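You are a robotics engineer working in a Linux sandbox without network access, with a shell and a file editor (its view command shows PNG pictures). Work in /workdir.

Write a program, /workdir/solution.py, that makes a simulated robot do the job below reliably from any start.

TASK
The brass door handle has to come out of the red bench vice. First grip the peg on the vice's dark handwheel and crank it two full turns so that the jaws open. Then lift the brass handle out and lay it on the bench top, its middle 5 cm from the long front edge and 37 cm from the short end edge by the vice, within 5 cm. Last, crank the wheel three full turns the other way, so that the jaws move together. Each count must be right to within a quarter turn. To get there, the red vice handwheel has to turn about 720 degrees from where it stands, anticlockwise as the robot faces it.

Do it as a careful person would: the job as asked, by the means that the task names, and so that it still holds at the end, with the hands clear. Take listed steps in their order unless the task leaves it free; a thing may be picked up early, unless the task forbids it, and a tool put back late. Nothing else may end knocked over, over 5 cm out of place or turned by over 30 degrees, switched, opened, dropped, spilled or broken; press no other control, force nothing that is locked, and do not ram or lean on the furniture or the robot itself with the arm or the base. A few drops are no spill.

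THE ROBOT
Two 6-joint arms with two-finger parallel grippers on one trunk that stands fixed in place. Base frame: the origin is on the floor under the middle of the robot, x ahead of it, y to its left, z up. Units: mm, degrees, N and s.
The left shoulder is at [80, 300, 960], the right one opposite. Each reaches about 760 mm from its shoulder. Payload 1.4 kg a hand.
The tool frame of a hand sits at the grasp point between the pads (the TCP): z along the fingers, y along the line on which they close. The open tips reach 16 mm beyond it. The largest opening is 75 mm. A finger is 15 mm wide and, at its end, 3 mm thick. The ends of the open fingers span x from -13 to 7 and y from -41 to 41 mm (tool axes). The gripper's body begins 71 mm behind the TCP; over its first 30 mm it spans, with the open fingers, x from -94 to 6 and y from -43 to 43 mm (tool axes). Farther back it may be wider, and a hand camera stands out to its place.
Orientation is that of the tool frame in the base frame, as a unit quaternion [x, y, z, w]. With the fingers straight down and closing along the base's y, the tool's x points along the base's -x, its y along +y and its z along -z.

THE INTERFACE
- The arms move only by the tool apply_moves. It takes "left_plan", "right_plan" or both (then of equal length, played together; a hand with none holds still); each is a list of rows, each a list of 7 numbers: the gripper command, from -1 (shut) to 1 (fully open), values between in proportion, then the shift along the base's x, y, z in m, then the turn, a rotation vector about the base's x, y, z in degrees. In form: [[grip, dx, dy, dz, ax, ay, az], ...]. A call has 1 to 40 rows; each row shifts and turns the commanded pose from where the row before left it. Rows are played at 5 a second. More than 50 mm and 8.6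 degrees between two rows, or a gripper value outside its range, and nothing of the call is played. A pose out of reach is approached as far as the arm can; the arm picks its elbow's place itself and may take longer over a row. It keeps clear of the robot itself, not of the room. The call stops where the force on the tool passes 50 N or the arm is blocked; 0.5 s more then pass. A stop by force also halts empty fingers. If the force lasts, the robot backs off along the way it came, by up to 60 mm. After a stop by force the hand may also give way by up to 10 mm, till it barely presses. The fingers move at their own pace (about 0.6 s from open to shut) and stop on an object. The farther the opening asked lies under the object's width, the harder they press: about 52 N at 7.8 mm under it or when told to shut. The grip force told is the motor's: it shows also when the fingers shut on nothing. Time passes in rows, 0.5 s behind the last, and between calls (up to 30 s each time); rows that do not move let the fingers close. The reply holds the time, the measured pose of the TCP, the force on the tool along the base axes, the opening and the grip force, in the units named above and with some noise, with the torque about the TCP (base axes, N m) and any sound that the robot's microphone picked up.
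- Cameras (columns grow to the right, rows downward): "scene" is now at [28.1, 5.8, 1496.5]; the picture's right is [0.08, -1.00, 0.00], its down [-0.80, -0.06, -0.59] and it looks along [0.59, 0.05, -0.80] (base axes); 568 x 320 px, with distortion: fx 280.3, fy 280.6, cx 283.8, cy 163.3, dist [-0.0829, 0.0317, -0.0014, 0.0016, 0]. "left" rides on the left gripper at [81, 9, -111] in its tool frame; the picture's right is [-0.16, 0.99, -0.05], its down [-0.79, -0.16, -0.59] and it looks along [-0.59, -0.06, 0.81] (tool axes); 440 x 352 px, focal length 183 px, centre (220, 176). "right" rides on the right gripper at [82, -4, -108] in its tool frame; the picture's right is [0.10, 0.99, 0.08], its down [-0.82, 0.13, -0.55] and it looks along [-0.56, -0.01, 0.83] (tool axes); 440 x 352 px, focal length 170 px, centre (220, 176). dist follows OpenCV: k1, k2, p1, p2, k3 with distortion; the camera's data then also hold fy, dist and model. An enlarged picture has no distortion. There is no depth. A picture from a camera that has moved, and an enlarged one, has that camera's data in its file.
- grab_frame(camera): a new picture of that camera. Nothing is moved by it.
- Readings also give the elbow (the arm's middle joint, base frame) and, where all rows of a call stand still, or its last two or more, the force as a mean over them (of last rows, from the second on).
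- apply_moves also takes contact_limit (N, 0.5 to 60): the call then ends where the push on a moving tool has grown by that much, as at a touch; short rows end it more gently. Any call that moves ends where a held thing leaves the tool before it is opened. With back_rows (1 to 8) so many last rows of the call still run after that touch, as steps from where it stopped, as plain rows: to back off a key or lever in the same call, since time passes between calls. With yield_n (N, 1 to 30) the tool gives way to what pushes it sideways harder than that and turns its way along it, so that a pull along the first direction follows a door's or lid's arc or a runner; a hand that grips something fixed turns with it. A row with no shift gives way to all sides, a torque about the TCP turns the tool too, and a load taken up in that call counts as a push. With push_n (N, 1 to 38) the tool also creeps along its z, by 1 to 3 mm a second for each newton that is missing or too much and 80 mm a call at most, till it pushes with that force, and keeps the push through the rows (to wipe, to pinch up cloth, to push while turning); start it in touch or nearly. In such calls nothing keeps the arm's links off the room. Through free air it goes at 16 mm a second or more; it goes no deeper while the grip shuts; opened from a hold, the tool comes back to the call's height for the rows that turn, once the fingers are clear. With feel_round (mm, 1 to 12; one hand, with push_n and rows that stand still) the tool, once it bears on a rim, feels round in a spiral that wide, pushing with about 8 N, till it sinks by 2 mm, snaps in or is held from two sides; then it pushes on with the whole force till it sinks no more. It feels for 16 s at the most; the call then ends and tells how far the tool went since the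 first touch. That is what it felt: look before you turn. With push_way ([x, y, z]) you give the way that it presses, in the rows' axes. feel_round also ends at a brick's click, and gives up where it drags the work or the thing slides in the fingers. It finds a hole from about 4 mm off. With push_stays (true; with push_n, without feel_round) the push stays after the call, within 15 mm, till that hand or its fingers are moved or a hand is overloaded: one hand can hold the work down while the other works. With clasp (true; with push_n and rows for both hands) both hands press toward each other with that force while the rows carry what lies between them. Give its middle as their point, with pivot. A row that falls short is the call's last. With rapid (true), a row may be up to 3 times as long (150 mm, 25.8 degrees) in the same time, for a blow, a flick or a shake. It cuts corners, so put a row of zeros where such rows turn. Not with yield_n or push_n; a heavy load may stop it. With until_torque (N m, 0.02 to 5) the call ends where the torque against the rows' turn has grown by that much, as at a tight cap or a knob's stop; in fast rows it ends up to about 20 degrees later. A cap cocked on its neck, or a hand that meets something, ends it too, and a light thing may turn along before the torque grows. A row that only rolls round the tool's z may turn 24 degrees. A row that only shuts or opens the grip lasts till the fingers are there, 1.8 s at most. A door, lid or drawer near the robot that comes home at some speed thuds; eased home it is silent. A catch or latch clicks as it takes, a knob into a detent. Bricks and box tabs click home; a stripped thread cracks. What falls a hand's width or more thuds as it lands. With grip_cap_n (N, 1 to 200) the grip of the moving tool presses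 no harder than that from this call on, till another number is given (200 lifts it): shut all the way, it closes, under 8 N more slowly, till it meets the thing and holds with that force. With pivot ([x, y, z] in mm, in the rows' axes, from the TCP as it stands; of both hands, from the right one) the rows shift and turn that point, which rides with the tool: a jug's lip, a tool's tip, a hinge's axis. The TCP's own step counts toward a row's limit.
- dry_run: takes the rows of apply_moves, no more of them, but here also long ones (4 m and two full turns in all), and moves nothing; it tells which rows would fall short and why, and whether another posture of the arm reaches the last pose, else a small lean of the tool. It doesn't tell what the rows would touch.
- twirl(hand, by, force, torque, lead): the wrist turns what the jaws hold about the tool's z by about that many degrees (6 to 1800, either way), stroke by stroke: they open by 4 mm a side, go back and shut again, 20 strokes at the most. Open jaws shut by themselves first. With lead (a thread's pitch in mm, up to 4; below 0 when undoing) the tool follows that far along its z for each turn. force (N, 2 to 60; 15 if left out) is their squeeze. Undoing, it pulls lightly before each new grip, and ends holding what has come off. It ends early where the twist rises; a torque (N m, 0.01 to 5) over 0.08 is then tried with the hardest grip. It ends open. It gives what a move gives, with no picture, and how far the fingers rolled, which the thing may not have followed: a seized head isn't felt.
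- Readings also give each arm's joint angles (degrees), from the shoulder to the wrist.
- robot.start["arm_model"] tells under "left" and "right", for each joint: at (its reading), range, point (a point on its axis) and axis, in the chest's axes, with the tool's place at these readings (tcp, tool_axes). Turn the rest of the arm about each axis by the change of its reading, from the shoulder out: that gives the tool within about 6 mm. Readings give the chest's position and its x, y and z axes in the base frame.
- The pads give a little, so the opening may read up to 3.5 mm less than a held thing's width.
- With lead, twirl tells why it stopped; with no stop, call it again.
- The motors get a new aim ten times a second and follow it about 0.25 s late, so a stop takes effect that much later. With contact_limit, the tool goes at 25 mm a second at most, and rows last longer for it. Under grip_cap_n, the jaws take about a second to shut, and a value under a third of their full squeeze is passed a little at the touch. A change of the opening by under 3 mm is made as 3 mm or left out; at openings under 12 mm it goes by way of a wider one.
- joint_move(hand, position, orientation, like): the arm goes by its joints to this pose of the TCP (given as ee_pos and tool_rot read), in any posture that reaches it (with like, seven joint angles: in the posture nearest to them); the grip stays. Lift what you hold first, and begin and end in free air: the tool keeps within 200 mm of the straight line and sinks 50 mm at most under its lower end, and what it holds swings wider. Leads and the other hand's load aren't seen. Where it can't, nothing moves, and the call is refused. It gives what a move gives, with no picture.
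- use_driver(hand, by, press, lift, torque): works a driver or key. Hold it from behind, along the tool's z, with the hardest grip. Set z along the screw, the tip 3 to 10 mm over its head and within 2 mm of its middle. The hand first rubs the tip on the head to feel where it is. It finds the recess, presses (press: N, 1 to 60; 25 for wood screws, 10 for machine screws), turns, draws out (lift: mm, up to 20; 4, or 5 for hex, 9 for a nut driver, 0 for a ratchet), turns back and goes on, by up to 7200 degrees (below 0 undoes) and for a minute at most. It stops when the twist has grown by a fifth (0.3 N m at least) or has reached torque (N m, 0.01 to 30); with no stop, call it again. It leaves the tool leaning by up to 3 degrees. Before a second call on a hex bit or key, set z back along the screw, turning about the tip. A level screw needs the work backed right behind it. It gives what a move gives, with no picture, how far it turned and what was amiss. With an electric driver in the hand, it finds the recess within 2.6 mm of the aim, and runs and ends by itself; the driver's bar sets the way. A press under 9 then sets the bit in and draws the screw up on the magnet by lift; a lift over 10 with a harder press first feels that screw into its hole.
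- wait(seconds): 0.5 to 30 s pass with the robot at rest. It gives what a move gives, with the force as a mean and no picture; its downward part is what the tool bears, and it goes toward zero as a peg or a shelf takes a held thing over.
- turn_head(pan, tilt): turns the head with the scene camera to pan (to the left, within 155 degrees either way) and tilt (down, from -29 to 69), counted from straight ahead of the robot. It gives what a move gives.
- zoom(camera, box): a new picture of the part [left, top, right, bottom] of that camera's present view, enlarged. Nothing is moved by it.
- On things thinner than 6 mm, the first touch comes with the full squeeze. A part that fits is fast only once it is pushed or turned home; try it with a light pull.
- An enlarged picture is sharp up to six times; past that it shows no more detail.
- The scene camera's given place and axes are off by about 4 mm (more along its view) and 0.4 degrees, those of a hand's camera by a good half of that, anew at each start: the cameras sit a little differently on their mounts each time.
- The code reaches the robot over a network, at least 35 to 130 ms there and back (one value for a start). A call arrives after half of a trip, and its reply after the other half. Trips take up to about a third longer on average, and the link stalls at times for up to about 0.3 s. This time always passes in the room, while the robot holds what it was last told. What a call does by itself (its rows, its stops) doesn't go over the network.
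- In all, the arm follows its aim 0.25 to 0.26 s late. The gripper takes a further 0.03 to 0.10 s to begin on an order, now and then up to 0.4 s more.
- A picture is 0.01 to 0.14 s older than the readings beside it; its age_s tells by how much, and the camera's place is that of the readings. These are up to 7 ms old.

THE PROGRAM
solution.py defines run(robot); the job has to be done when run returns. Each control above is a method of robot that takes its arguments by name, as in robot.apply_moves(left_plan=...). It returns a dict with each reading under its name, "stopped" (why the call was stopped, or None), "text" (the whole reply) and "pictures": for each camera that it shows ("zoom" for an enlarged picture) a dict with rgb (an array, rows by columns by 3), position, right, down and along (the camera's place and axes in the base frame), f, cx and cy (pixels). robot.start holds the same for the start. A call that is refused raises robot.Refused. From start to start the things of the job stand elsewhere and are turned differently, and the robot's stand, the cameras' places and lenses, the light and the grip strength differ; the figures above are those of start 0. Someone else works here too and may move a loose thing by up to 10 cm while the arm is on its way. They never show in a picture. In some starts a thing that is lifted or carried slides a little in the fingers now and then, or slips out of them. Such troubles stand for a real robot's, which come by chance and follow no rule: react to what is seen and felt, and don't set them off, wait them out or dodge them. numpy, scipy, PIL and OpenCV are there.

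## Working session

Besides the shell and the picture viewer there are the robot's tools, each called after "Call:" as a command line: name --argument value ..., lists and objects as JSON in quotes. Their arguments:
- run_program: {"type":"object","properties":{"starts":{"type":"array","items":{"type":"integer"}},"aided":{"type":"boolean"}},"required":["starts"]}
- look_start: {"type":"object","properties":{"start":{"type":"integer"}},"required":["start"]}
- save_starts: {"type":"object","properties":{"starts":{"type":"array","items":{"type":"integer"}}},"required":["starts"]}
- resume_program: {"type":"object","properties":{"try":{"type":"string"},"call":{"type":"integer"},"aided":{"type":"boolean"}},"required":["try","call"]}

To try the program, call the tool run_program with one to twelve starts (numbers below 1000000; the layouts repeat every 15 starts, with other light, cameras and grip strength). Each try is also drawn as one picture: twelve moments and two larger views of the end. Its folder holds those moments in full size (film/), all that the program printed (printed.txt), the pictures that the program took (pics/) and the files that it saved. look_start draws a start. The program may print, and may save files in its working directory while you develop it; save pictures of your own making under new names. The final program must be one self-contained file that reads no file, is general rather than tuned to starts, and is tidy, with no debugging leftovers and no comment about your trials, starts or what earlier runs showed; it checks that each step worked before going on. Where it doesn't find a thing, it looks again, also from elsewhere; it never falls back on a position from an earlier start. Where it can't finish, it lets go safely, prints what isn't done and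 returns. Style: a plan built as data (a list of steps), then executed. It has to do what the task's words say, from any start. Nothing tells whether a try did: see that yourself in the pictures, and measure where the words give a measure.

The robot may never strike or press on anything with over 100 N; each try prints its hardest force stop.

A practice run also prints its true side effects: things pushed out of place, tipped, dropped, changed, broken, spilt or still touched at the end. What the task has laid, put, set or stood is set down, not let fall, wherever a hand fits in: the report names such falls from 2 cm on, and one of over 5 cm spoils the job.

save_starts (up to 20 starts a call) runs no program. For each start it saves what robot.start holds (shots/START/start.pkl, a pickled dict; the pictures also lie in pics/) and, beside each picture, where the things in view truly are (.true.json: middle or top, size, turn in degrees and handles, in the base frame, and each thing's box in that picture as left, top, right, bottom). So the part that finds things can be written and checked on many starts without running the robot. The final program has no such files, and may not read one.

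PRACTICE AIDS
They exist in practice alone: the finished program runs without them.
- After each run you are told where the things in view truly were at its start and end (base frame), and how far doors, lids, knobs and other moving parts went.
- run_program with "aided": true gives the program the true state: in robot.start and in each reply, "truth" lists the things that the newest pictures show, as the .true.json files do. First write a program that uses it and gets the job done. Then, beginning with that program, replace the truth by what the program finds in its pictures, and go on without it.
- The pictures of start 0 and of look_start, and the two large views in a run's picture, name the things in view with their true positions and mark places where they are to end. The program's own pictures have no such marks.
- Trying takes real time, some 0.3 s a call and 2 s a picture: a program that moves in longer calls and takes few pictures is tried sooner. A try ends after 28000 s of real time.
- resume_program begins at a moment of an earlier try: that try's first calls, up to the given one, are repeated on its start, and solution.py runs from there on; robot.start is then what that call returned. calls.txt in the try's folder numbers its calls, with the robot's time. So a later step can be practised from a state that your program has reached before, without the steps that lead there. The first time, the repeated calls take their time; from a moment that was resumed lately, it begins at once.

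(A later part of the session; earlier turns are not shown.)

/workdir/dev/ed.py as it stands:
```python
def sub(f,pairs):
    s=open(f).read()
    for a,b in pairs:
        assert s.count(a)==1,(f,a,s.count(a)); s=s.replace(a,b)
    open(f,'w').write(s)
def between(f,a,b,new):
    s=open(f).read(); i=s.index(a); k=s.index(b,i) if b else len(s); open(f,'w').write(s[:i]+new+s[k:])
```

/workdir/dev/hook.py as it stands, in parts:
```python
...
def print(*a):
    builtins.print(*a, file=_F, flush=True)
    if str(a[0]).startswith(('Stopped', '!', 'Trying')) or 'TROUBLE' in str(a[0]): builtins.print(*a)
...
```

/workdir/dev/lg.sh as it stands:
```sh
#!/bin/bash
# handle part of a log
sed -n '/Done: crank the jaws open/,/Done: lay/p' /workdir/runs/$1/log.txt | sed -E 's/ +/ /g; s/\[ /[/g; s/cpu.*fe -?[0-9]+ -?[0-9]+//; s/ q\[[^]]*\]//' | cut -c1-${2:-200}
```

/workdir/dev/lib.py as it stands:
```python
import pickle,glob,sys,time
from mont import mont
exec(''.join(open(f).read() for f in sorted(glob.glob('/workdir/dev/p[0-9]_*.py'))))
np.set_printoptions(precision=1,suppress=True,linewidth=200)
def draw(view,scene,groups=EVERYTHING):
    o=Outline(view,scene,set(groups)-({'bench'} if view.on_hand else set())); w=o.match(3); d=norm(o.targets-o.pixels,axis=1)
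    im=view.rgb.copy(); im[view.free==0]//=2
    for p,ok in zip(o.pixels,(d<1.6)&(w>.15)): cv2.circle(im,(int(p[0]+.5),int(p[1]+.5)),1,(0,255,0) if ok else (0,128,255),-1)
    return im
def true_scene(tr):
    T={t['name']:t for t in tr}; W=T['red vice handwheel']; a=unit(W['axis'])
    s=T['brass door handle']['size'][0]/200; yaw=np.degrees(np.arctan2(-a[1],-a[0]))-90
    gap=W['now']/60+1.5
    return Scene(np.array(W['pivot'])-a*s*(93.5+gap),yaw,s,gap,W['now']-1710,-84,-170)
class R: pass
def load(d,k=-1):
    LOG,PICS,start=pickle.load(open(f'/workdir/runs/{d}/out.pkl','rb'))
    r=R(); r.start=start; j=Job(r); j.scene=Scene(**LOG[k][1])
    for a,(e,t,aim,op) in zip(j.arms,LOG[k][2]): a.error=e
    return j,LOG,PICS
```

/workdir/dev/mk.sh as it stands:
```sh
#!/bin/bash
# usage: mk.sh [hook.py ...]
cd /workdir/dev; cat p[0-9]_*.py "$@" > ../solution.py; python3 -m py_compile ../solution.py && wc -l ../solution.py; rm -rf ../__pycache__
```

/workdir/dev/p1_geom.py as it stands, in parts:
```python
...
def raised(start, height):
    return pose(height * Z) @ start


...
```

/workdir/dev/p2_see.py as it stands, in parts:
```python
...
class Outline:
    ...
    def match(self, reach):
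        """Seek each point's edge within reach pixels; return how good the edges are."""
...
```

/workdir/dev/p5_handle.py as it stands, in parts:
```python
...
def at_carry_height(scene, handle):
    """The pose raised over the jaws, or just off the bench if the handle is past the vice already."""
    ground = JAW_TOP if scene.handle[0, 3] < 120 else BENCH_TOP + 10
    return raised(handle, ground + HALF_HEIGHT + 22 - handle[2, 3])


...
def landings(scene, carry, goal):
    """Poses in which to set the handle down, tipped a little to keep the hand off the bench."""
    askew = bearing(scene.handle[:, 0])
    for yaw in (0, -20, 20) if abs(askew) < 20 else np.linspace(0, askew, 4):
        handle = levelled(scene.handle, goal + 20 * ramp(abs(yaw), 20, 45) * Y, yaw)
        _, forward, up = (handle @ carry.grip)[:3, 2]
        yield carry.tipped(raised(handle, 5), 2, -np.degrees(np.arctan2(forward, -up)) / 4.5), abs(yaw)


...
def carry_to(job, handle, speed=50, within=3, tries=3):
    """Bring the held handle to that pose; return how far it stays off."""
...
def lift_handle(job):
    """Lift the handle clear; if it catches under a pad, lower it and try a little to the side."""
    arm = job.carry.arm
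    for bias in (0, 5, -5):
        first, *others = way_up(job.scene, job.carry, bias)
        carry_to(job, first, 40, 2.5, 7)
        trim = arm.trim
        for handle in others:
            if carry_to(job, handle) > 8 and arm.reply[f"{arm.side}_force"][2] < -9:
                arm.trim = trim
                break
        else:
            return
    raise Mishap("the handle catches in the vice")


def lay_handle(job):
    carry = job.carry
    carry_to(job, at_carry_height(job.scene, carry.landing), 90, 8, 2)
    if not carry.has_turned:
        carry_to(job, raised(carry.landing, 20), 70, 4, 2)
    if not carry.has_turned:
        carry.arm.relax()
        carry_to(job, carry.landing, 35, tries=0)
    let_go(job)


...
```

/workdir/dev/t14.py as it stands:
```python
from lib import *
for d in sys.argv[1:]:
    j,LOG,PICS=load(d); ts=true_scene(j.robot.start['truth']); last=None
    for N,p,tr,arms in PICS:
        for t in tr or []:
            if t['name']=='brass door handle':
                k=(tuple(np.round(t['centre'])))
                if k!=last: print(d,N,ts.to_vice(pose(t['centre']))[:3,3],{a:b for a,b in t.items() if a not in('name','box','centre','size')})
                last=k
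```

View /workdir/dev/o.png

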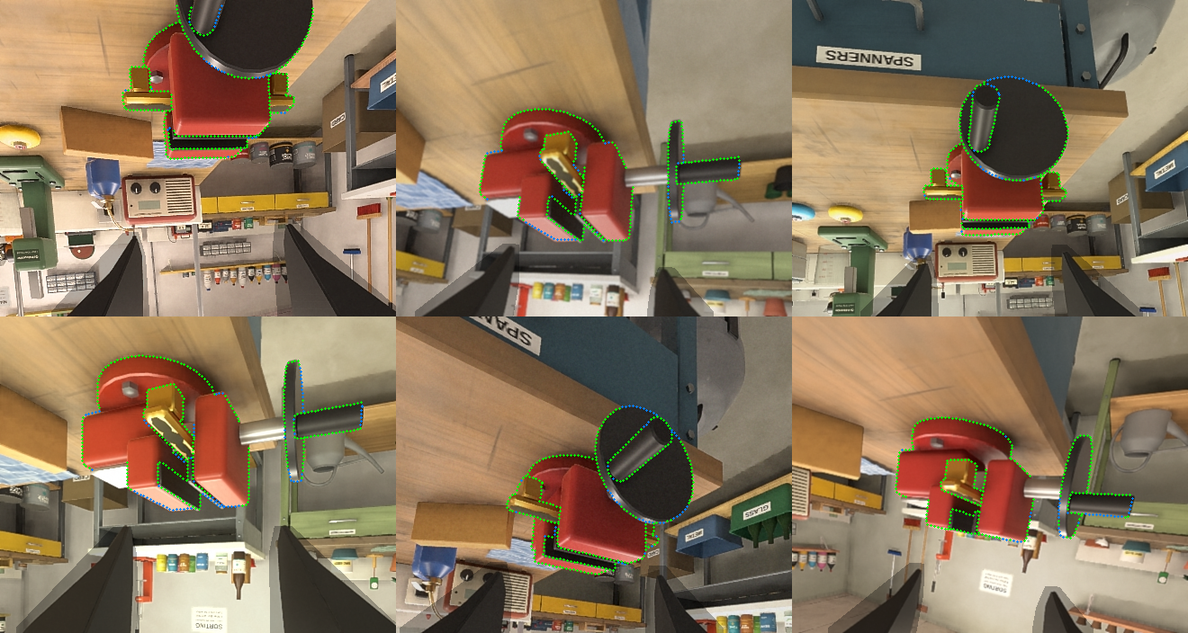

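```bash
cd /workdir; for d in 014_start1 014_start3 015_start8 015_start6 015_start7 015_start10 015_start30 018_start27 018_start29; do echo $d $(dev/lg.sh $d 220 | grep -B4 -m1 '<let_go>' | sed -E 's/ #[0-9]+ [rl] t[0-9]+ n[0-9]+ p\[[^]]*\]//; s/ gap.*//; s/hb.*//; s/lag\[[^]]*\]//' | sed -n '2p;3p;5p'); done; cat dev/e5.py | head -30
```

```text
014_start1 F[-1.4 -1.1 3.7] M[0. 27. 9.] F[-4.1 -0.7 5.2] M[1. 9. 13.] <let_go> h[198.3 -34.8 -31.2 -9.8 -1.9 0.1]
014_start3 F[-7.4 -2.1 12.1] M[-8. 49. 9.] F[-9.8 -2.5 10.9] M[-4. 40. 7.] <let_go> h[191.9 -35.6 -33.9 -9.9 -1.7 0. ]
015_start8 F[-6.7 -0.9 5.5] M[1. 22. 13.] F[-4.8 -1.2 7.3] M[1. 7. 9.] <let_go> h[194.2 -32.9 -32. -8.7 -0.5 0.3]
015_start6 F[-3.6 -0.5 5.9] M[2. 16. 9.] F[-1.8 -0.9 7.2] M[7. 17. 8.] <let_go> h[204.1 -31.1 -34.8 -9.6 -0.5 0. ]
015_start7 F[-3.4 -1.9 5.4] M[-14. 28. 4.] F[-1.6 0.3 0.3] M[4. 7. 8.] <let_go> h[208.4 -31.6 -38. -9.6 -1.2 -0. ]
015_start10 F[2.4 -1.2 2. ] M[19. 0. -2.] F[-1.1 -1.1 2.2] M[-7. 19. -1.] <let_go> h[201.3 -37.8 -32. -11.3 -1.8 -0.2]
015_start30 F[0.5 -1. 0.8] M[-30. 3. 3.] F[5.1 0.4 0. ] M[-9. 0. -6.] <let_go> h[201.5 -28.6 -35.7 -9.5 -1. -0.8]
018_start27 F[-5.7 0.8 9.1] M[-2. 33. 8.] F[-6. -0.5 8.1] M[0. 22. 8.] <let_go> h[204.8 -27.7 -32. -8.3 -0.3 -0.1]
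018_start29 F[-5.8 -0.7 10.9] M[-23. 46. -7.] F[-7. -1.5 10.7] M[4. 40. 10.] <let_go> h[210.4 -35.2 -54.3 -9.3 -1.7 0.1]
def main(robot):
    w,h,a,r=geom(robot.start)
    LOG.append(robot.start)
    p=face(robot,(w+h)/2)
    zoom(robot,'scene',p,(w+h)/2,3)
    L=Arm(robot,'left')
    far=w[1]>300
    def look(A,P,R,X,k):
        A.goto(P,R); A.play([[1,0,0,0,0,0,0]]); q=grab(robot,A.side); LOG.pop(); z=zoom(robot,A.side,q,X,k); z['read']=A.r; z['side']=A.side
    L.goto(L.p+UP*80)
    if not far:
        for ro in (-90,0,90):
            R=Rot.from_rotvec(a*np.radians(ro)).as_matrix()@frame(-a*cosd(10)-UP*sind(10),-r)
            look(L,w+a*100+r*36+UP*30,R,w-a*20,1.6)
    else:
        R=frame(-a*cosd(30)-UP*sind(30),-r)
        look(L,w+a*100+r*36+UP*30,R,w-a*20,1.6)
    if a[1]>.5:
        A=Arm(robot,'right'); A.goto(A.p+UP*140)
        R=frame(-UP*cosd(60)-r*sind(60),a)
        look(A,h+r*150+UP*70,R,h+r*50,1.6)
        look(A,h+r*130+UP*30,R,h+r*50,1.6)
    elif not far:
        L.goto(L.p+UP*80+a*30)
        R=Rot.from_rotvec(r*np.radians(54)).as_matrix()@frame(-UP*cosd(30)+r*sind(30),-a)
        look(L,h-r*85-R[:,2]*70,R,h-r*50,1.6)
        L.goto(L.p+a*100-r*100)
        A=Arm(robot,'right'); A.goto(A.p+UP*140)
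        R=Rot.from_rotvec(r*np.radians(54)).as_matrix()@frame(-UP*cosd(40)-r*sind(40),a)
        look(A,h+r*85-R[:,2]*70,R,h+r*50,1.6)
```

```bash
cd /workdir/dev && python3 - <<'EOF'
from ed import *
sub('p5_handle.py',[
('at_carry_height(job.scene, carry.landing), 90, 8, 2)','at_carry_height(job.scene, carry.landing), 100, tries=0)'),
('carry_to(job, raised(carry.landing, 20), 70, 4, 2)','carry_to(job, raised(carry.landing, 20), 80, 5, 2)'),
('np.arctan2(forward, -up)) / 4.5)','np.arctan2(forward, -up)) / 4.5)'),
('if carry_to(job, handle) > 8 and','if carry_to(job, handle, within=4) > 8 and'),
])
EOF
./mk.sh hook.py; grep -E '^  #' ../runs/018_start29/log.txt | awk -F'F\\[' '{split($2,a,"]"); n=split(a[1],f," "); m=sqrt(f[1]^2+f[2]^2+f[3]^2); if(m>15) print}' | sed -E 's/ +/ /g' | cut -c1-170
```

```text
1411 ../solution.py
 #43 l t82 n18 p[323.3 453.2 928.3] lag[ 3.1 13.3 14.9 -2.6 -1.2 3.1] F[ -2.8 -14.8 -3.8] M[ -8. -100. -9.] gap 18.8 q[-63. 32. 107. 74. 12. -52.] 
 #109 l t199 n14 p[324.6 490.5 909. ] lag[ -2.5 4.2 -12.4 -1.6 2.6 2.3] F[-19. -11.1 11.7] M[ 18. -58. -11.] gap 19.1 q[-48. -14. 166. -39. 59. -54.] 
 #113 l t211 n20 p[325.1 548. 959.1] lag[ 0.5 10.7 -9.8 -0.9 2.4 3. ] F[-14.1 -4.9 6.6] M[ -83. 40. -105.] gap 19.5 q[-51. 6. 169. -83. 64. -80.] 
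 #117 l t222 n14 p[323.3 495.3 983.3] lag[ 4.5 5.7 -13.3 -1. 2.7 2.3] F[-24.3 -9.4 11.1] M[-76. 72. -58.] gap 19.5 q[-56. -20. 168. -50. 42. -61.] 
 #122 l t234 n14 p[331.9 473.4 924.9] lag[ -4.6 7.9 -14. -0.6 3. 2.8] F[-18.7 -11.5 12.3] M[ 15. -26. -7.] gap 19.8 q[-42. -21. 167. -34. 64. -52.] 
 #126 l t246 n19 p[332.9 539.9 924.6] lag[-2. 18.1 -4.6 1.8 2.4 3.6] F[-15.9 -15.8 12.8] M[-55. 10. 46.] gap 19.1 q[-51. -1. 164. -58. 59. -66.] 
 #130 l t256 n16 p[327.1 515.3 990.1] lag[ 6.5 6.8 -15.8 0.6 3.4 1.8] F[-26.8 -10.5 11.4] M[-118. 25. -46.] gap 19.5 q[-57. -14. 165. -56. 42. -63.] 
 #134 l t268 n16 p[337.3 474.3 940.7] lag[ -4.5 2.7 -16.4 -2.3 3.6 1. ] F[-16.3 -13. 10.4] M[ 2. 14. 34.] gap 19.1 q[-38. -23. 168. -39. 72. -55.] 
 #139 l t280 n16 p[332.9 526.1 902.9] lag[ 4.5 10.8 -7.5 0.9 1.7 2.4] F[-17.2 -6.4 5.6] M[ -7. -52. -3.] gap 19.8 q[-60. 13. 164. -73. 37. -55.] 
 #143 l t290 n16 p[338. 537.9 972.6] lag[ 1.4 11.6 -9.6 0.1 2.2 3.3] F[-16.4 -7. 9.8] M[-79. 69. -51.] gap 19.5 q[-58. 6. 165. -79. 41. -75.] 
```

Call:
run_program --starts '[31,32,33,34,35,36,37,38,39,40,44,45]' --aided true

```text
start 31: the program ran to its end; ended at 265 s after 115 calls; force stops 0; side effects: none; picture: runs/019_start31/film.png
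truly, at the start (base frame, mm): red vice handwheel middle [619.0, -22.0, 942.0], turned to 1740.0 degrees (shut 0.0, open 3600.0); brass door handle middle [696.0, -99.0, 949.0], turned 42.0 degrees; screwdrivers drawer middle [254.0, -612.0, 744.0], slid to 0.0 (shut 0.0, open 340.0); spanners drawer middle [634.0, -266.0, 744.0], slid to 0.0 (shut 0.0, open 340.0); skate wheel middle [569.0, -583.0, 891.0], turned 120.0 degrees; second skate wheel bearing middle [569.0, -583.0, 906.0], slid to 0.0 (shut 0.0, open 7.0); skate wheel middle [663.0, -508.0, 891.0], turned 36.0 degrees; skate wheel bearing middle [663.0, -508.0, 906.0], slid to 0.0 (shut 0.0, open 7.0); red vice jaw middle [689.0, -91.0, 956.0], slid to 29.0 (shut 0.0, open 60.0)
truly, at the end (base frame, mm): red vice handwheel middle [624.0, -27.0, 942.0], turned to 1384.1 degrees (shut 0.0, open 3600.0); brass door handle middle [534.0, -232.0, 896.0], turned 42.0 degrees; main bench top [254.0, -995.0, 879.0], turned -138.0 degrees; second skate wheel bearing middle [569.0, -583.0, 906.0], slid to 0.0 (shut 0.0, open 7.0); skate wheel middle [569.0, -583.0, 891.0], turned 120.0 degrees; screwdrivers drawer middle [254.0, -612.0, 744.0], slid to 0.0 (shut 0.0, open 340.0); large bicycle sprocket middle [456.0, -771.0, 886.0], turned 42.0 degrees; small bicycle sprocket middle [376.0, -817.0, 886.0], turned 42.0 degrees; skate wheel bearing middle [663.0, -508.0, 906.0], slid to 0.0 (shut 0.0, open 7.0); skate wheel middle [663.0, -508.0, 891.0], turned 36.0 degrees; rechargeable cell middle [224.0, -880.0, 890.0], turned -138.0 degrees; alkaline cell middle [245.0, -904.0, 890.0], turned -138.0 degrees
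truly, parts that move: red vice handwheel turns from 0 (shut) to 3600 (open) degrees: 1740 at the start, 1384.1 to 2456.9 on the way, 1384.1 at the end; screwdrivers drawer slides from 0 (shut) to 340 (open) mm: 0 at the start, 0 to 0 on the way, 0 at the end; spanners drawer slides from 0 (shut) to 340 (open) mm: 0 at the start, 0 to 0 on the way, 0 at the end; second skate wheel bearing slides from 0 (shut) to 7 (open) mm: 0 at the start, 0 to 0 on the way, 0 at the end; skate wheel bearing slides from 0 (shut) to 7 (open) mm: 0 at the start, 0 to 0 on the way, 0 at the end; red vice jaw slides from 0 (shut) to 60 (open) mm: 29 at the start, 23.1 to 40.9 on the way, 23.1 at the end

start 32: the program ran to its end; ended at 252 s after 131 calls; force stops 0; side effects: brass handle was dropped, not set down; brass door handle was let fall 15 cm into its place; picture: runs/019_start32/film.png
truly, at the start (base frame, mm): red vice handwheel middle [648.0, 2.0, 943.0], turned to 1740.0 degrees (shut 0.0, open 3600.0); brass door handle middle [725.0, -72.0, 951.0], turned 44.0 degrees; main bench top [308.0, -980.0, 881.0], turned -136.0 degrees; screwdrivers drawer middle [297.0, -598.0, 746.0], slid to 0.0 (shut 0.0, open 340.0); spanners drawer middle [669.0, -241.0, 746.0], slid to 0.0 (shut 0.0, open 340.0); skate wheel middle [615.0, -544.0, 893.0], turned 33.0 degrees; second skate wheel bearing middle [615.0, -544.0, 908.0], slid to 0.0 (shut 0.0, open 7.0); skate wheel middle [697.0, -483.0, 893.0], turned 54.0 degrees; skate wheel bearing middle [697.0, -483.0, 908.0], slid to 0.0 (shut 0.0, open 7.0)
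truly, at the end (base frame, mm): red vice handwheel middle [640.0, 10.0, 943.0], turned to 2460.7 degrees (shut 0.0, open 3600.0); brass door handle middle [607.0, -172.0, 896.0], turned 67.0 degrees; main bench top [308.0, -980.0, 881.0], turned -136.0 degrees; screwdrivers drawer middle [297.0, -598.0, 746.0], slid to 0.0 (shut 0.0, open 340.0); second skate wheel bearing middle [615.0, -544.0, 908.0], slid to 0.0 (shut 0.0, open 7.0); skate wheel middle [615.0, -544.0, 893.0], turned 33.0 degrees; large bicycle sprocket middle [504.0, -751.0, 888.0], turned 44.0 degrees; small bicycle sprocket middle [425.0, -799.0, 888.0], turned 44.0 degrees; rechargeable cell middle [274.0, -866.0, 892.0], turned -136.0 degrees; alkaline cell middle [296.0, -889.0, 892.0], turned -136.0 degrees; skate wheel bearing middle [697.0, -483.0, 908.0], slid to 0.0 (shut 0.0, open 7.0); skate wheel middle [697.0, -483.0, 893.0], turned 54.0 degrees; cell tray middle [260.0, -902.0, 888.0], turned -136.0 degrees
truly, parts that move: red vice handwheel turns from 0 (shut) to 3600 (open) degrees: 1740 at the start, 1738.9 to 2460.7 on the way, 2460.7 at the end; screwdrivers drawer slides from 0 (shut) to 340 (open) mm: 0 at the start, 0 to 0 on the way, 0 at the end; spanners drawer slides from 0 (shut) to 340 (open) mm: 0 at the start, 0 to 0 on the way, 0 at the end; second skate wheel bearing slides from 0 (shut) to 7 (open) mm: 0 at the start, 0 to 0 on the way, 0 at the end; skate wheel bearing slides from 0 (shut) to 7 (open) mm: 0 at the start, 0 to 0 on the way, 0 at the end; red vice jaw slides from 0 (shut) to 60 (open) mm: 29 at the start, 29 to 41 on the way, 41 at the end; cell tester slide slides from 0 (shut) to 9 (open) mm: -0 at the start, -0 to -0 on the way, -0 at the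 end
<lay_handle> TROUBLE the handle slipped out of the fingers
Trying again: the handle slipped out of the fingers
<grip_handle> TROUBLE the hand did not get to the handle
Trying again: the hand did not get to the handle
<grip_handle> TROUBLE the hand did not get to the handle
Trying again: the hand did not get to the handle
<grip_handle> TROUBLE the hand did not get to the handle
Trying again: the hand did not get to the handle
<grip_handle> TROUBLE the hand did not get to the handle
Trying again: the hand did not get to the handle
<grip_handle> TROUBLE the hand did not get to the handle
Trying again: the hand did not get to the handle
Stopped: the handle is 48 mm from its place. Not done: lay the handle on the bench; crank the jaws together by three turns; see that the handle still lies in its place

start 33: the program ran to its end; ended at 292 s after 140 calls; force stops 0; side effects: none; picture: runs/019_start33/film.png
truly, at the start (base frame, mm): red vice handwheel middle [597.0, 74.0, 962.0], turned to 1740.0 degrees (shut 0.0, open 3600.0); brass door handle middle [683.0, 7.0, 970.0], turned 49.0 degrees; screwdrivers drawer middle [301.0, -569.0, 761.0], slid to 0.0 (shut 0.0, open 347.0); spanners drawer middle [643.0, -170.0, 761.0], slid to 0.0 (shut 0.0, open 347.0); red vice jaw middle [676.0, 13.0, 977.0], slid to 29.6 (shut 0.0, open 61.0); skate wheel middle [629.0, -502.0, 911.0], turned 114.0 degrees; second skate wheel bearing middle [629.0, -502.0, 926.0], slid to 0.0 (shut 0.0, open 7.0)
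truly, at the end (base frame, mm): red vice handwheel middle [602.0, 71.0, 964.0], turned to 1399.0 degrees (shut 0.0, open 3600.0); brass door handle middle [547.0, -136.0, 916.0], turned 53.0 degrees; main bench top [350.0, -957.0, 899.0], turned -131.0 degrees; screwdrivers drawer middle [301.0, -569.0, 761.0], slid to 0.0 (shut 0.0, open 347.0); second skate wheel bearing middle [629.0, -502.0, 926.0], slid to 0.0 (shut 0.0, open 7.0); skate wheel middle [629.0, -502.0, 911.0], turned 114.0 degrees; large bicycle sprocket middle [526.0, -705.0, 906.0], turned 49.0 degrees; small bicycle sprocket middle [451.0, -761.0, 906.0], turned 49.0 degrees; rechargeable cell middle [304.0, -844.0, 910.0], turned -131.0 degrees; skate wheel bearing middle [710.0, -430.0, 926.0], slid to 0.0 (shut 0.0, open 7.0); skate wheel middle [710.0, -430.0, 911.0], turned 104.0 degrees; alkaline cell middle [329.0, -865.0, 910.0], turned -131.0 degrees; cell tray middle [293.0, -882.0, 906.0], turned -131.0 degrees
truly, parts that move: red vice handwheel turns from 0 (shut) to 3600 (open) degrees: 1740 at the start, 1399 to 2455 on the way, 1399 at the end; screwdrivers drawer slides from 0 (shut) to 347 (open) mm: 0 at the start, 0 to 0 on the way, 0 at the end; spanners drawer slides from 0 (shut) to 347 (open) mm: 0 at the start, 0 to 0 on the way, 0 at the end; red vice jaw slides from 0 (shut) to 61 (open) mm: 29.6 at the start, 23.8 to 41.7 on the way, 23.8 at the end; second skate wheel bearing slides from 0 (shut) to 7 (open) mm: 0 at the start, 0 to 0 on the way, 0 at the end; skate wheel bearing slides from 0 (shut) to 7 (open) mm: 0 at the start, 0 to 0 on the way, 0 at the end

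start 34: the program ran to its end; ended at 261 s after 125 calls; force stops 0; side effects: none; picture: runs/019_start34/film.png
truly, at the start (base frame, mm): red vice handwheel middle [649.0, 16.0, 966.0], turned to 1740.0 degrees (shut 0.0, open 3600.0); brass door handle middle [729.0, -60.0, 973.0], turned 44.0 degrees; screwdrivers drawer middle [295.0, -595.0, 765.0], slid to 0.0 (shut 0.0, open 346.0); spanners drawer middle [672.0, -231.0, 765.0], slid to -0.0 (shut 0.0, open 346.0)
truly, at the end (base frame, mm): red vice handwheel middle [653.0, 11.0, 966.0], turned to 1380.0 degrees (shut 0.0, open 3600.0); brass door handle middle [581.0, -197.0, 919.0], turned 49.0 degrees; main bench top [307.0, -985.0, 902.0], turned -136.0 degrees; screwdrivers drawer middle [295.0, -595.0, 765.0], slid to 0.0 (shut 0.0, open 346.0); second skate wheel bearing middle [629.0, -552.0, 930.0], slid to 0.0 (shut 0.0, open 7.0); skate wheel middle [629.0, -552.0, 914.0], turned 63.0 degrees; large bicycle sprocket middle [505.0, -751.0, 910.0], turned 44.0 degrees; small bicycle sprocket middle [425.0, -800.0, 910.0], turned 44.0 degrees; rechargeable cell middle [272.0, -868.0, 913.0], turned -136.0 degrees; skate wheel bearing middle [711.0, -476.0, 930.0], slid to 0.0 (shut 0.0, open 7.0); skate wheel middle [711.0, -476.0, 914.0], turned 96.0 degrees; alkaline cell middle [295.0, -892.0, 913.0], turned -136.0 degrees; cell tray middle [258.0, -905.0, 909.0], turned -136.0 degrees
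truly, parts that move: red vice handwheel turns from 0 (shut) to 3600 (open) degrees: 1740 at the start, 1380 to 2464.5 on the way, 1380 at the end; screwdrivers drawer slides from 0 (shut) to 346 (open) mm: 0 at the start, 0 to 0 on the way, 0 at the end; spanners drawer slides from 0 (shut) to 346 (open) mm: -0 at the start, -0 to -0 on the way, -0 at the end; second skate wheel bearing slides from 0 (shut) to 7 (open) mm: 0 at the start, 0 to 0 on the way, 0 at the end; skate wheel bearing slides from 0 (shut) to 7 (open) mm: 0 at the start, 0 to 0 on the way, 0 at the end; red vice jaw slides from 0 (shut) to 61 (open) mm: 29.5 at the start, 23.4 to 41.8 on the way, 23.4 at the end

start 35: the program ran to its end; ended at 253 s after 106 calls; force stops 0; side effects: none; picture: runs/019_start35/film.png
truly, at the start (base frame, mm): red vice handwheel middle [563.0, 124.0, 954.0], turned to 1740.0 degrees (shut 0.0, open 3600.0); brass door handle middle [673.0, 118.0, 961.0], turned 84.0 degrees; main bench top [943.0, -864.0, 890.0], turned -96.0 degrees; red vice jaw middle [663.0, 119.0, 969.0], slid to 29.6 (shut 0.0, open 61.0); screwdrivers drawer middle [683.0, -573.0, 752.0], slid to 0.0 (shut 0.0, open 347.0); spanners drawer middle [739.0, -51.0, 752.0], slid to 0.0 (shut 0.0, open 347.0)
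truly, at the end (base frame, mm): red vice handwheel middle [569.0, 125.0, 955.0], turned to 1392.2 degrees (shut 0.0, open 3600.0); brass door handle middle [652.0, -80.0, 904.0], turned 83.0 degrees; main bench top [943.0, -864.0, 890.0], turned -96.0 degrees
truly, parts that move: red vice handwheel turns from 0 (shut) to 3600 (open) degrees: 1740 at the start, 1392.2 to 2454.8 on the way, 1392.2 at the end; red vice jaw slides from 0 (shut) to 61 (open) mm: 29.6 at the start, 23.6 to 41.7 on the way, 23.6 at the end; screwdrivers drawer slides from 0 (shut) to 347 (open) mm: 0 at the start, 0 to 0 on the way, 0 at the end; spanners drawer slides from 0 (shut) to 347 (open) mm: 0 at the start, 0 to 0 on the way, 0 at the end; skate wheel bearing slides from 0 (shut) to 7 (open) mm: 0 at the start, 0 to 0 on the way, 0 at the end; second skate wheel bearing slides from 0 (shut) to 7 (open) mm: 0 at the start, 0 to 0 on the way, 0 at the end

start 36: the program ran to its end; ended at 256 s after 117 calls; force stops 0; side effects: none; picture: runs/019_start36/film.png
truly, at the start (base frame, mm): red vice handwheel middle [644.0, 3.0, 947.0], turned to 1740.0 degrees (shut 0.0, open 3600.0); brass door handle middle [719.0, -75.0, 954.0], turned 42.0 degrees; screwdrivers drawer middle [270.0, -582.0, 749.0], slid to 0.0 (shut 0.0, open 340.0); spanners drawer middle [655.0, -241.0, 749.0], slid to 0.0 (shut 0.0, open 340.0); skate wheel middle [585.0, -554.0, 896.0], turned 13.0 degrees; second skate wheel bearing middle [585.0, -554.0, 911.0], slid to 0.0 (shut 0.0, open 7.0); skate wheel middle [670.0, -485.0, 896.0], turned 85.0 degrees; skate wheel bearing middle [670.0, -485.0, 911.0], slid to 0.0 (shut 0.0, open 7.0)
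truly, at the end (base frame, mm): red vice handwheel middle [648.0, -2.0, 947.0], turned to 1384.2 degrees (shut 0.0, open 3600.0); brass door handle middle [564.0, -220.0, 898.0], turned 40.0 degrees; main bench top [265.0, -965.0, 884.0], turned -138.0 degrees; second skate wheel bearing middle [585.0, -554.0, 911.0], slid to 0.0 (shut 0.0, open 7.0); skate wheel middle [585.0, -554.0, 896.0], turned 13.0 degrees; screwdrivers drawer middle [270.0, -582.0, 749.0], slid to 0.0 (shut 0.0, open 340.0); large bicycle sprocket middle [469.0, -744.0, 891.0], turned 42.0 degrees; small bicycle sprocket middle [389.0, -788.0, 891.0], turned 42.0 degrees; skate wheel bearing middle [670.0, -485.0, 911.0], slid to 0.0 (shut 0.0, open 7.0); skate wheel middle [670.0, -485.0, 896.0], turned 85.0 degrees; rechargeable cell middle [236.0, -849.0, 895.0], turned -138.0 degrees; alkaline cell middle [257.0, -873.0, 895.0], turned -138.0 degrees; cell tray middle [220.0, -884.0, 891.0], turned -138.0 degrees; oak batten middle [739.0, -418.0, 919.0], turned 170.0 degrees
truly, parts that move: red vice handwheel turns from 0 (shut) to 3600 (open) degrees: 1740 at the start, 1384.2 to 2457.7 on the way, 1384.2 at the end; screwdrivers drawer slides from 0 (shut) to 340 (open) mm: 0 at the start, 0 to 0 on the way, 0 at the end; spanners drawer slides from 0 (shut) to 340 (open) mm: 0 at the start, 0 to 0 on the way, 0 at the end; second skate wheel bearing slides from 0 (shut) to 7 (open) mm: 0 at the start, 0 to 0 on the way, 0 at the end; skate wheel bearing slides from 0 (shut) to 7 (open) mm: 0 at the start, 0 to 0 on the way, 0 at the end; red vice jaw slides from 0 (shut) to 60 (open) mm: 29 at the start, 23.1 to 41 on the way, 23.1 at the end

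start 37: the program ran to its end; ended at 157 s after 87 calls; force stops 0; side effects: brass handle was dropped, not set down; brass door handle was let fall 8 cm into its place; picture: runs/019_start37/film.png
truly, at the start (base frame, mm): red vice handwheel middle [625.0, 58.0, 953.0], turned to 1740.0 degrees (shut 0.0, open 3600.0); brass door handle middle [712.0, -5.0, 960.0], turned 51.0 degrees; screwdrivers drawer middle [357.0, -583.0, 755.0], slid to 0.0 (shut 0.0, open 340.0); spanners drawer middle [678.0, -180.0, 755.0], slid to 0.0 (shut 0.0, open 340.0); skate wheel middle [663.0, -505.0, 902.0], turned 57.0 degrees; second skate wheel bearing middle [663.0, -505.0, 917.0], slid to 0.0 (shut 0.0, open 7.0); red vice jaw middle [704.0, 1.0, 967.0], slid to 29.0 (shut 0.0, open 60.0); skate wheel middle [735.0, -432.0, 902.0], turned 0.0 degrees
truly, at the end (base frame, mm): red vice handwheel middle [615.0, 65.0, 952.0], turned to 2455.4 degrees (shut 0.0, open 3600.0); brass door handle middle [739.0, 37.0, 944.0], turned 51.0 degrees; main bench top [419.0, -961.0, 890.0], turned -129.0 degrees; screwdrivers drawer middle [357.0, -583.0, 755.0], slid to 0.0 (shut 0.0, open 340.0); second skate wheel bearing middle [663.0, -505.0, 917.0], slid to 0.0 (shut 0.0, open 7.0); skate wheel middle [663.0, -505.0, 902.0], turned 57.0 degrees; small bicycle sprocket middle [511.0, -765.0, 897.0], turned 51.0 degrees; large bicycle sprocket middle [582.0, -707.0, 897.0], turned 51.0 degrees; rechargeable cell middle [370.0, -852.0, 901.0], turned -129.0 degrees; alkaline cell middle [395.0, -871.0, 901.0], turned -129.0 degrees; skate wheel bearing middle [735.0, -432.0, 917.0], slid to 0.0 (shut 0.0, open 7.0); skate wheel middle [735.0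, -432.0, 902.0], turned 0.0 degrees; cell tray middle [361.0, -889.0, 897.0], turned -129.0 degrees; rechargeable cell middle [327.0, -906.0, 901.0], turned -129.0 degrees
truly, parts that move: red vice handwheel turns from 0 (shut) to 3600 (open) degrees: 1740 at the start, 1739.9 to 2455.5 on the way, 2455.4 at the end; screwdrivers drawer slides from 0 (shut) to 340 (open) mm: 0 at the start, 0 to 0 on the way, 0 at the end; spanners drawer slides from 0 (shut) to 340 (open) mm: 0 at the start, 0 to 0 on the way, 0 at the end; second skate wheel bearing slides from 0 (shut) to 7 (open) mm: 0 at the start, 0 to 0 on the way, 0 at the end; red vice jaw slides from 0 (shut) to 60 (open) mm: 29 at the start, 29 to 40.9 on the way, 40.9 at the end; skate wheel bearing slides from 0 (shut) to 7 (open) mm: 0 at the start, 0 to 0 on the way, 0 at the end
<lay_handle> TROUBLE the handle slipped out of the fingers
Trying again: the handle slipped out of the fingers
<plan_carry> TROUBLE no arm can take the handle to its place
Stopped: no arm can take the handle to its place. Not done: lay the handle on the bench; crank the jaws together by three turns; see that the handle still lies in its place

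start 38: the program ran to its end; ended at 194 s after 101 calls; force stops 0; side effects: brass handle was dropped, not set down; brass door handle was let fall 7 cm into its place; picture: runs/019_start38/film.png
truly, at the start (base frame, mm): red vice handwheel middle [645.0, -11.0, 966.0], turned to 1740.0 degrees (shut 0.0, open 3600.0); brass door handle middle [723.0, -89.0, 974.0], turned 42.0 degrees; main bench top [270.0, -1000.0, 903.0], turned -138.0 degrees; spanners drawer middle [659.0, -258.0, 765.0], slid to 0.0 (shut 0.0, open 346.0); screwdrivers drawer middle [270.0, -610.0, 765.0], slid to 0.0 (shut 0.0, open 346.0)
truly, at the end (base frame, mm): red vice handwheel middle [637.0, -2.0, 965.0], turned to 2441.4 degrees (shut 0.0, open 3600.0); brass door handle middle [686.0, -124.0, 958.0], turned 42.0 degrees; main bench top [270.0, -1000.0, 903.0], turned -138.0 degrees; screwdrivers drawer middle [270.0, -610.0, 765.0], slid to 0.0 (shut 0.0, open 346.0); second skate wheel bearing middle [607.0, -584.0, 930.0], slid to 0.0 (shut 0.0, open 7.0); skate wheel middle [607.0, -584.0, 915.0], turned 92.0 degrees; large bicycle sprocket middle [476.0, -772.0, 910.0], turned 42.0 degrees; small bicycle sprocket middle [394.0, -819.0, 910.0], turned 42.0 degrees; skate wheel bearing middle [673.0, -510.0, 930.0], slid to 0.0 (shut 0.0, open 7.0); skate wheel middle [673.0, -510.0, 915.0], turned 9.0 degrees; rechargeable cell middle [239.0, -882.0, 914.0], turned -138.0 degrees; alkaline cell middle [261.0, -907.0, 914.0], turned -138.0 degrees
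truly, parts that move: red vice handwheel turns from 0 (shut) to 3600 (open) degrees: 1740 at the start, 1740 to 2441.4 on the way, 2441.4 at the end; spanners drawer slides from 0 (shut) to 346 (open) mm: 0 at the start, 0 to 0 on the way, 0 at the end; screwdrivers drawer slides from 0 (shut) to 346 (open) mm: 0 at the start, 0 to 0 on the way, 0 at the end; second skate wheel bearing slides from 0 (shut) to 7 (open) mm: 0 at the start, 0 to 0 on the way, 0 at the end; skate wheel bearing slides from 0 (shut) to 7 (open) mm: 0 at the start, 0 to 0 on the way, 0 at the end; red vice jaw slides from 0 (shut) to 61 (open) mm: 29.5 at the start, 29.5 to 41.4 on the way, 41.4 at the end
<lift_handle> TROUBLE the handle slipped out of the fingers
Trying again: the handle slipped out of the fingers
<grip_handle> TROUBLE the fingers did not get a good hold of the handle
Trying again: the fingers did not get a good hold of the handle
<plan_carry> TROUBLE no arm can take the handle to its place
Stopped: no arm can take the handle to its place. Not done: lay the handle on the bench; crank the jaws together by three turns; see that the handle still lies in its place

start 39: the program ran to its end; ended at 271 s after 124 calls; force stops 0; side effects: none; picture: runs/019_start39/film.png
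truly, at the start (base frame, mm): red vice handwheel middle [612.0, 22.0, 958.0], turned to 1740.0 degrees (shut 0.0, open 3600.0); brass door handle middle [696.0, -50.0, 966.0], turned 47.0 degrees; main bench top [315.0, -997.0, 894.0], turned -133.0 degrees; spanners drawer middle [646.0, -225.0, 756.0], slid to 0.0 (shut 0.0, open 347.0); screwdrivers drawer middle [285.0, -607.0, 756.0], slid to 0.0 (shut 0.0, open 347.0); skate wheel middle [607.0, -541.0, 906.0], turned 14.0 degrees; second skate wheel bearing middle [607.0, -541.0, 922.0], slid to 0.0 (shut 0.0, open 7.0); red vice jaw middle [688.0, -43.0, 973.0], slid to 29.6 (shut 0.0, open 61.0); skate wheel middle [689.0, -466.0, 906.0], turned 92.0 degrees
truly, at the end (base frame, mm): red vice handwheel middle [617.0, 18.0, 959.0], turned to 1385.0 degrees (shut 0.0, open 3600.0); brass door handle middle [547.0, -187.0, 912.0], turned 48.0 degrees; main bench top [315.0, -997.0, 894.0], turned -133.0 degrees; second skate wheel bearing middle [607.0, -541.0, 922.0], slid to 0.0 (shut 0.0, open 7.0); skate wheel middle [607.0, -541.0, 906.0], turned 14.0 degrees; screwdrivers drawer middle [285.0, -607.0, 756.0], slid to 0.0 (shut 0.0, open 347.0); large bicycle sprocket middle [503.0, -753.0, 902.0], turned 47.0 degrees; small bicycle sprocket middle [425.0, -806.0, 902.0], turned 47.0 degrees; skate wheel bearing middle [689.0, -466.0, 922.0], slid to 0.0 (shut 0.0, open 7.0); skate wheel middle [689.0, -466.0, 906.0], turned 92.0 degrees; rechargeable cell middle [275.0, -882.0, 905.0], turned -133.0 degrees
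truly, parts that move: red vice handwheel turns from 0 (shut) to 3600 (open) degrees: 1740 at the start, 1385 to 2458.6 on the way, 1385 at the end; spanners drawer slides from 0 (shut) to 347 (open) mm: 0 at the start, 0 to 0 on the way, 0 at the end; screwdrivers drawer slides from 0 (shut) to 347 (open) mm: 0 at the start, 0 to 0 on the way, 0 at the end; second skate wheel bearing slides from 0 (shut) to 7 (open) mm: 0 at the start, 0 to 0 on the way, 0 at the end; red vice jaw slides from 0 (shut) to 61 (open) mm: 29.6 at the start, 23.6 to 41.8 on the way, 23.6 at the end; skate wheel bearing slides from 0 (shut) to 7 (open) mm: 0 at the start, 0 to 0 on the way, 0 at the end

start 40: the program ran to its end; ended at 154 s after 75 calls; force stops 0; side effects: none; picture: runs/019_start40/film.png
truly, at the start (base frame, mm): red vice handwheel middle [565.0, 71.0, 955.0], turned to 1740.0 degrees (shut 0.0, open 3600.0); brass door handle middle [676.0, 71.0, 962.0], turned 87.0 degrees; main bench top [1003.0, -895.0, 891.0], turned -93.0 degrees; red vice jaw middle [665.0, 71.0, 969.0], slid to 29.6 (shut 0.0, open 61.0); spanners drawer middle [751.0, -94.0, 753.0], slid to 0.0 (shut 0.0, open 347.0)
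truly, at the end (base frame, mm): red vice handwheel middle [553.0, 72.0, 954.0], turned to 2455.7 degrees (shut 0.0, open 3600.0); brass door handle middle [711.0, -127.0, 908.0], turned 87.0 degrees; main bench top [1003.0, -895.0, 891.0], turned -93.0 degrees
truly, parts that move: red vice handwheel turns from 0 (shut) to 3600 (open) degrees: 1740 at the start, 1740 to 2455.7 on the way, 2455.7 at the end; red vice jaw slides from 0 (shut) to 61 (open) mm: 29.6 at the start, 29.6 to 41.8 on the way, 41.8 at the end; spanners drawer slides from 0 (shut) to 347 (open) mm: 0 at the start, 0 to 0 on the way, 0 at the end; skate wheel bearing slides from 0 (shut) to 7 (open) mm: 0 at the start, 0 to 0 on the way, 0 at the end; second skate wheel bearing slides from 0 (shut) to 7 (open) mm: 0 at the start, 0 to 0 on the way, 0 at the end
<find_handle> TROUBLE the right arm was stopped on its way
Stopped: the right arm was stopped on its way. Not done: lay the handle on the bench; crank the jaws together by three turns; see that the handle still lies in its place

start 44: the program ran to its end; ended at 344 s after 181 calls; force stops 0; side effects: none; picture: runs/019_start44/film.png
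truly, at the start (base frame, mm): red vice handwheel middle [377.0, 510.0, 934.0], turned to 1740.0 degrees (shut 0.0, open 3600.0); brass door handle middle [485.0, 512.0, 941.0], turned 89.0 degrees; red vice jaw middle [474.0, 513.0, 948.0], slid to 29.0 (shut 0.0, open 60.0); screwdrivers drawer middle [550.0, -162.0, 736.0], slid to 0.0 (shut 0.0, open 340.0); cell tray middle [738.0, -404.0, 878.0], turned -91.0 degrees
truly, at the end (base frame, mm): red vice handwheel middle [382.0, 511.0, 935.0], turned to 1399.6 degrees (shut 0.0, open 3600.0); brass door handle middle [466.0, 318.0, 888.0], turned 91.0 degrees; main bench top [828.0, -426.0, 871.0], turned -91.0 degrees; red vice jaw middle [480.0, 513.0, 948.0], slid to 23.3 (shut 0.0, open 60.0); tapes drawer middle [538.0, -677.0, 736.0], slid to 0.0 (shut 0.0, open 340.0); rechargeable cell middle [721.0, -438.0, 882.0], turned -91.0 degrees; cell tester slide middle [719.0, -613.0, 910.0], slid to -0.0 (shut 0.0, open 9.0); screwdriver bit middle [671.0, -762.0, 1081.0], turned to -0.0 degrees (shut 0.0, open 360.0); rechargeable cell middle [723.0, -368.0, 882.0], turned -91.0 degrees
truly, parts that move: red vice handwheel turns from 0 (shut) to 3600 (open) degrees: 1740 at the start, 1399.6 to 2439.1 on the way, 1399.6 at the end; red vice jaw slides from 0 (shut) to 60 (open) mm: 29 at the start, 23.3 to 40.7 on the way, 23.3 at the end; screwdrivers drawer slides from 0 (shut) to 340 (open) mm: 0 at the start, 0 to 0 on the way, 0 at the end; tapes drawer slides from 0 (shut) to 340 (open) mm: 0 at the start, 0 to 0 on the way, 0 at the end; cell tester slide slides from 0 (shut) to 9 (open) mm: -0 at the start, -0 to -0 on the way, -0 at the end; spanners drawer slides from 0 (shut) to 340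 (open) mm: 0 at the start, 0 to 0 on the way, 0 at the end; skate wheel bearing slides from 0 (shut) to 7 (open) mm: 0 at the start, 0 to 0 on the way, 0 at the end; second skate wheel bearing slides from 0 (shut) to 7 (open) mm: 0 at the start, 0 to 0 on the way, 0 at the end

start 45: the program ran to its end; ended at 267 s after 124 calls; force stops 0; side effects: none; picture: runs/019_start45/film.png
truly, at the start (base frame, mm): red vice handwheel middle [553.0, 79.0, 945.0], turned to 1740.0 degrees (shut 0.0, open 3600.0); brass door handle middle [661.0, 92.0, 952.0], turned 94.0 degrees; main bench top [1091.0, -810.0, 882.0], turned -86.0 degrees; red vice jaw middle [650.0, 91.0, 960.0], slid to 29.0 (shut 0.0, open 60.0); spanners drawer middle [753.0, -60.0, 747.0], slid to 0.0 (shut 0.0, open 340.0)
truly, at the end (base frame, mm): red vice handwheel middle [559.0, 81.0, 947.0], turned to 1399.3 degrees (shut 0.0, open 3600.0); brass door handle middle [665.0, -108.0, 899.0], turned 78.0 degrees; main bench top [1091.0, -810.0, 882.0], turned -86.0 degrees
truly, parts that move: red vice handwheel turns from 0 (shut) to 3600 (open) degrees: 1740 at the start, 1399.3 to 2441.3 on the way, 1399.3 at the end; red vice jaw slides from 0 (shut) to 60 (open) mm: 29 at the start, 23.3 to 40.7 on the way, 23.3 at the end; spanners drawer slides from 0 (shut) to 340 (open) mm: 0 at the start, 0 to 0 on the way, 0 at the end
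```

```bash
cd /workdir; cat > dev/gl.sh <<'EOF'
#!/bin/bash
# compact gap/lag timeline of the handle part
/workdir/dev/lg.sh $1 400 | python3 -c "
import sys,re
o=[]
for l in sys.stdin:
    m=re.match(r' #(\d+) (.) t(\d+) n(\d+) p\[(.*?)\] lag\[(.*?)\].*gap ([\d.]+)(.*)',l)
    if m:
        if float(m[7])<70: o.append(f\"#{m[1]}/t{m[3]}/z{float(m[5].split()[2]):.0f}/l{float(m[6].split()[2]):.0f}/g{m[7]}\"+('!' if 'STOP' in m[8] else ''))
    elif l.startswith(('<find_h','<calib',' carry')) or 'TROUB' in l: o.append('\n'+re.sub(r'hb.*','',l.strip())+'\n')
print(' '.join(o).replace('\n \n','\n'))"
EOF
chmod +x dev/gl.sh; for n in 32 37 38 40; do echo "=== $n"; dev/gl.sh 019_start$n | head -11; done; cd dev; python3 t14.py 019_start32 019_start37 019_start38 019_start40 | cut -c1-120
```

```text
=== 32

<find_handle>  h[0.7 -33.9 10. 0.2 0.2 -0.3] 
carry right 80 43 25 [-70.7 50.9 -49.1] [70.7 50.9 -49.1]
<calibrate>  h[0.1 -32.6 10.1 -0.5 -0.2 0.4] 
 #47/t117/z967/l-6/g61.0 #48/t118/z964/l-7/g61.0 #49/t118/z964/l-9/g61.0 #50/t119/z961/l-8/g61.0 #51/t121/z940/l-7/g61.0 #52/t122/z943/l-10/g42.1 #53/t123/z952/l-8/g42.1 #54/t124/z952/l-8/g42.1 #55/t125/z962/l1/g42.1 #56/t126/z964/l6/g42.1 #57/t126/z965/l10/g42.1 #58/t127/z964/l15/g42.1 #59/t128/z976/l24/g42.1 #60/t129/z988/l23/g42.1 #61/t131/z1018/l39/g42.1 #62/t132/z1029/l43/g42.1 #63/t132/z1030/l48/g42.1 #64/t133/z1039/l43/g42.1 #65/t136/z1086/l0/g0.0! 
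<lay_handle> TROUBLE the handle slipped out of the fingers
 #66/t137/z1086/l0/g11.9 #67/t140/z1122/l7/g11.9 
<find_handle>  h[156.5 -32.8 -45.9 -87.6 -17.8 17.3] 
carry right 0 12 41 [-70.7 70.7 -0. ] [70.7 70.7 0. ]
<calibrate>  h[154.6 -31.9 -45.4 -94.8 -18.9 17. ] 
 #88/t173/z926/l0/g29.7! #89/t173/z925/l0/g29.7! 
=== 37

<find_handle>  h[0.5 -32.8 10. -0.4 0.2 -0.1] 
carry right 80 43 24 [-70.7 50.9 -49.1] [70.7 50.9 -49.1]
<calibrate>  h[0.9 -32.8 10. -0.4 -0.3 0.7] 
 #50/t115/z988/l0/g60.9 #51/t116/z987/l1/g60.9 #52/t117/z972/l-4/g60.9 #53/t118/z970/l-5/g60.9 #54/t119/z970/l-5/g41.8 #55/t120/z979/l-3/g41.8 #56/t121/z980/l-5/g41.8 #57/t122/z990/l3/g41.8 #58/t122/z992/l6/g41.8 #59/t123/z989/l12/g41.8 #60/t124/z990/l17/g41.8 #61/t125/z1001/l26/g41.8 #62/t126/z1014/l25/g41.8 #63/t128/z1041/l42/g41.5 #64/t129/z1057/l42/g41.5 #65/t130/z1058/l44/g41.5 #66/t131/z1102/l0/g0.0! 
<lay_handle> TROUBLE the handle slipped out of the fingers
 #67/t132/z1102/l-0/g11.9 #68/t135/z1141/l1/g11.9 
<find_handle>  h[-50.9 -24.9 -7.9 2.1 -24.7 0.9] 
<plan_carry> TROUBLE no arm can take the handle to its place

=== 38

<find_handle>  h[0.7 -32.9 10. -0.2 -0.1 -0.2] 
carry right 80 43 26 [-70.7 50.9 -49.1] [70.7 50.9 -49.1]
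<calibrate>  h[0.5 -32.4 9.9 -0.1 -0.3 0.3] 
 #47/t120/z990/l2/g60.8 #48/t120/z994/l-1/g60.8 #49/t121/z994/l-3/g60.8 #50/t122/z992/l-3/g60.8 #51/t124/z972/l-3/g60.8 #52/t126/z974/l-5/g42.5 #53/t127/z984/l-4/g42.5 #54/t128/z985/l-6/g42.5 #55/t129/z985/l-8/g42.5 #56/t129/z984/l-9/g42.5 #57/t130/z994/l-0/g42.5 #58/t131/z996/l3/g42.5 #59/t132/z996/l7/g42.5 #60/t133/z996/l11/g42.5 #61/t134/z1006/l22/g42.5 #62/t135/z1013/l26/g42.5 #63/t136/z1016/l30/g42.5 #64/t137/z1019/l32/g42.1 #65/t139/z1056/l41/g42.1 #66/t140/z1076/l0/g0.0! 
<lift_handle> TROUBLE the handle slipped out of the fingers
 #67/t141/z1076/l0/g11.9 #68/t144/z1108/l11/g11.9 
<find_handle>  h[8.6 -25.1 10.1 -0.2 0.2 -12.6] 
carry right 80 43 18 [-76.6 46.2 -44.7] [64.3 55.1 -53.2]
<calibrate>  h[7.9 -25.7 10. 0.1 0.3 -13.3] 
 #86/t173/z983/l5/g60.8 #87/t174/z984/l8/g60.8 #88/t174/z986/l10/g60.8 #89/t175/z987/l11/g60.8 #90/t177/z975/l5/g60.8 #91/t178/z974/l3/g60.8 #92/t179/z973/l1/g60.8 #93/t180/z973/l-0/g60.8 #94/t181/z973/l-0/g0.0 
=== 40

<find_handle>  h[0.2 -33. 10.1 -1.3 0.2 0.3] 
carry right 80 43 31 [-34.2 75. -56.6] [-94. -27.3 20.6]
<calibrate>  h[0.4 -31.9 9.8 -3.1 0.9 0.9] 
 #55/t125/z988/l-5/g60.8 #56/t125/z984/l-4/g60.8 #57/t127/z960/l-4/g60.8 #58/t128/z959/l-4/g42.1 #59/t130/z969/l-4/g42.1 #60/t130/z970/l-5/g42.1 #61/t131/z982/l2/g42.1 #62/t132/z982/l7/g42.1 #63/t133/z980/l13/g42.1 #64/t134/z978/l22/g42.1 #65/t135/z983/l0/g42.1! #66/t137/z1012/l0/g42.1! #67/t139/z1099/l-25/g42.1 #68/t142/z971/l-27/g42.1 #69/t143/z945/l-32/g42.1 #70/t144/z930/l-28/g42.1 #71/t145/z923/l-11/g42.1 #72/t146/z947/l-35/g54.2 #73/t149/z1044/l-43/g54.2 
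<find_handle> TROUBLE the right arm was stopped on its way

019_start32 1 [ -0.1 -21.4  10. ] {'yaw': 44.0, 'tilt': 0, 'foot_top_z': [934.0, 968.0]}
019_start32 42 [  0.2 -32.8  10. ] {'yaw': 44.0, 'tilt': 0, 'foot_top_z': [934.0, 968.0]}
019_start32 69 [154.3 -30.9 -45. ] {'yaw': 67.0, 'tilt': 101, 'foot_top_z': [879.0, 913.0]}
019_start37 1 [ -0.3 -20.8  10. ] {'yaw': 51.0, 'tilt': 0, 'foot_top_z': [943.0, 977.0]}
019_start37 45 [ -0.2 -32.2  10. ] {'yaw': 51.0, 'tilt': 0, 'foot_top_z': [943.0, 977.0]}
019_start37 71 [-50.  -25.8  -6. ] {'yaw': 51.0, 'tilt': 26, 'foot_top_z': [885.0, 1003.0]}
019_start38 1 [ -0.3 -20.6   9.8] {'yaw': 42.0, 'tilt': 0, 'foot_top_z': [956.0, 991.0]}
019_start38 42 [ -0.4 -32.4   9.8] {'yaw': 42.0, 'tilt': 0, 'foot_top_z': [956.0, 991.0]}
019_start38 71 [ 49.6 -19.5  -5.9] {'yaw': 42.0, 'tilt': 26, 'foot_top_z': [898.0, 1017.0]}
019_start40 2 [ -0.3 -20.    9.8] {'yaw': 87.0, 'tilt': 0, 'foot_top_z': [945.0, 979.0]}
019_start40 50 [ -0.7 -31.8   9.8] {'yaw': 87.0, 'tilt': 0, 'foot_top_z': [945.0, 979.0]}
```

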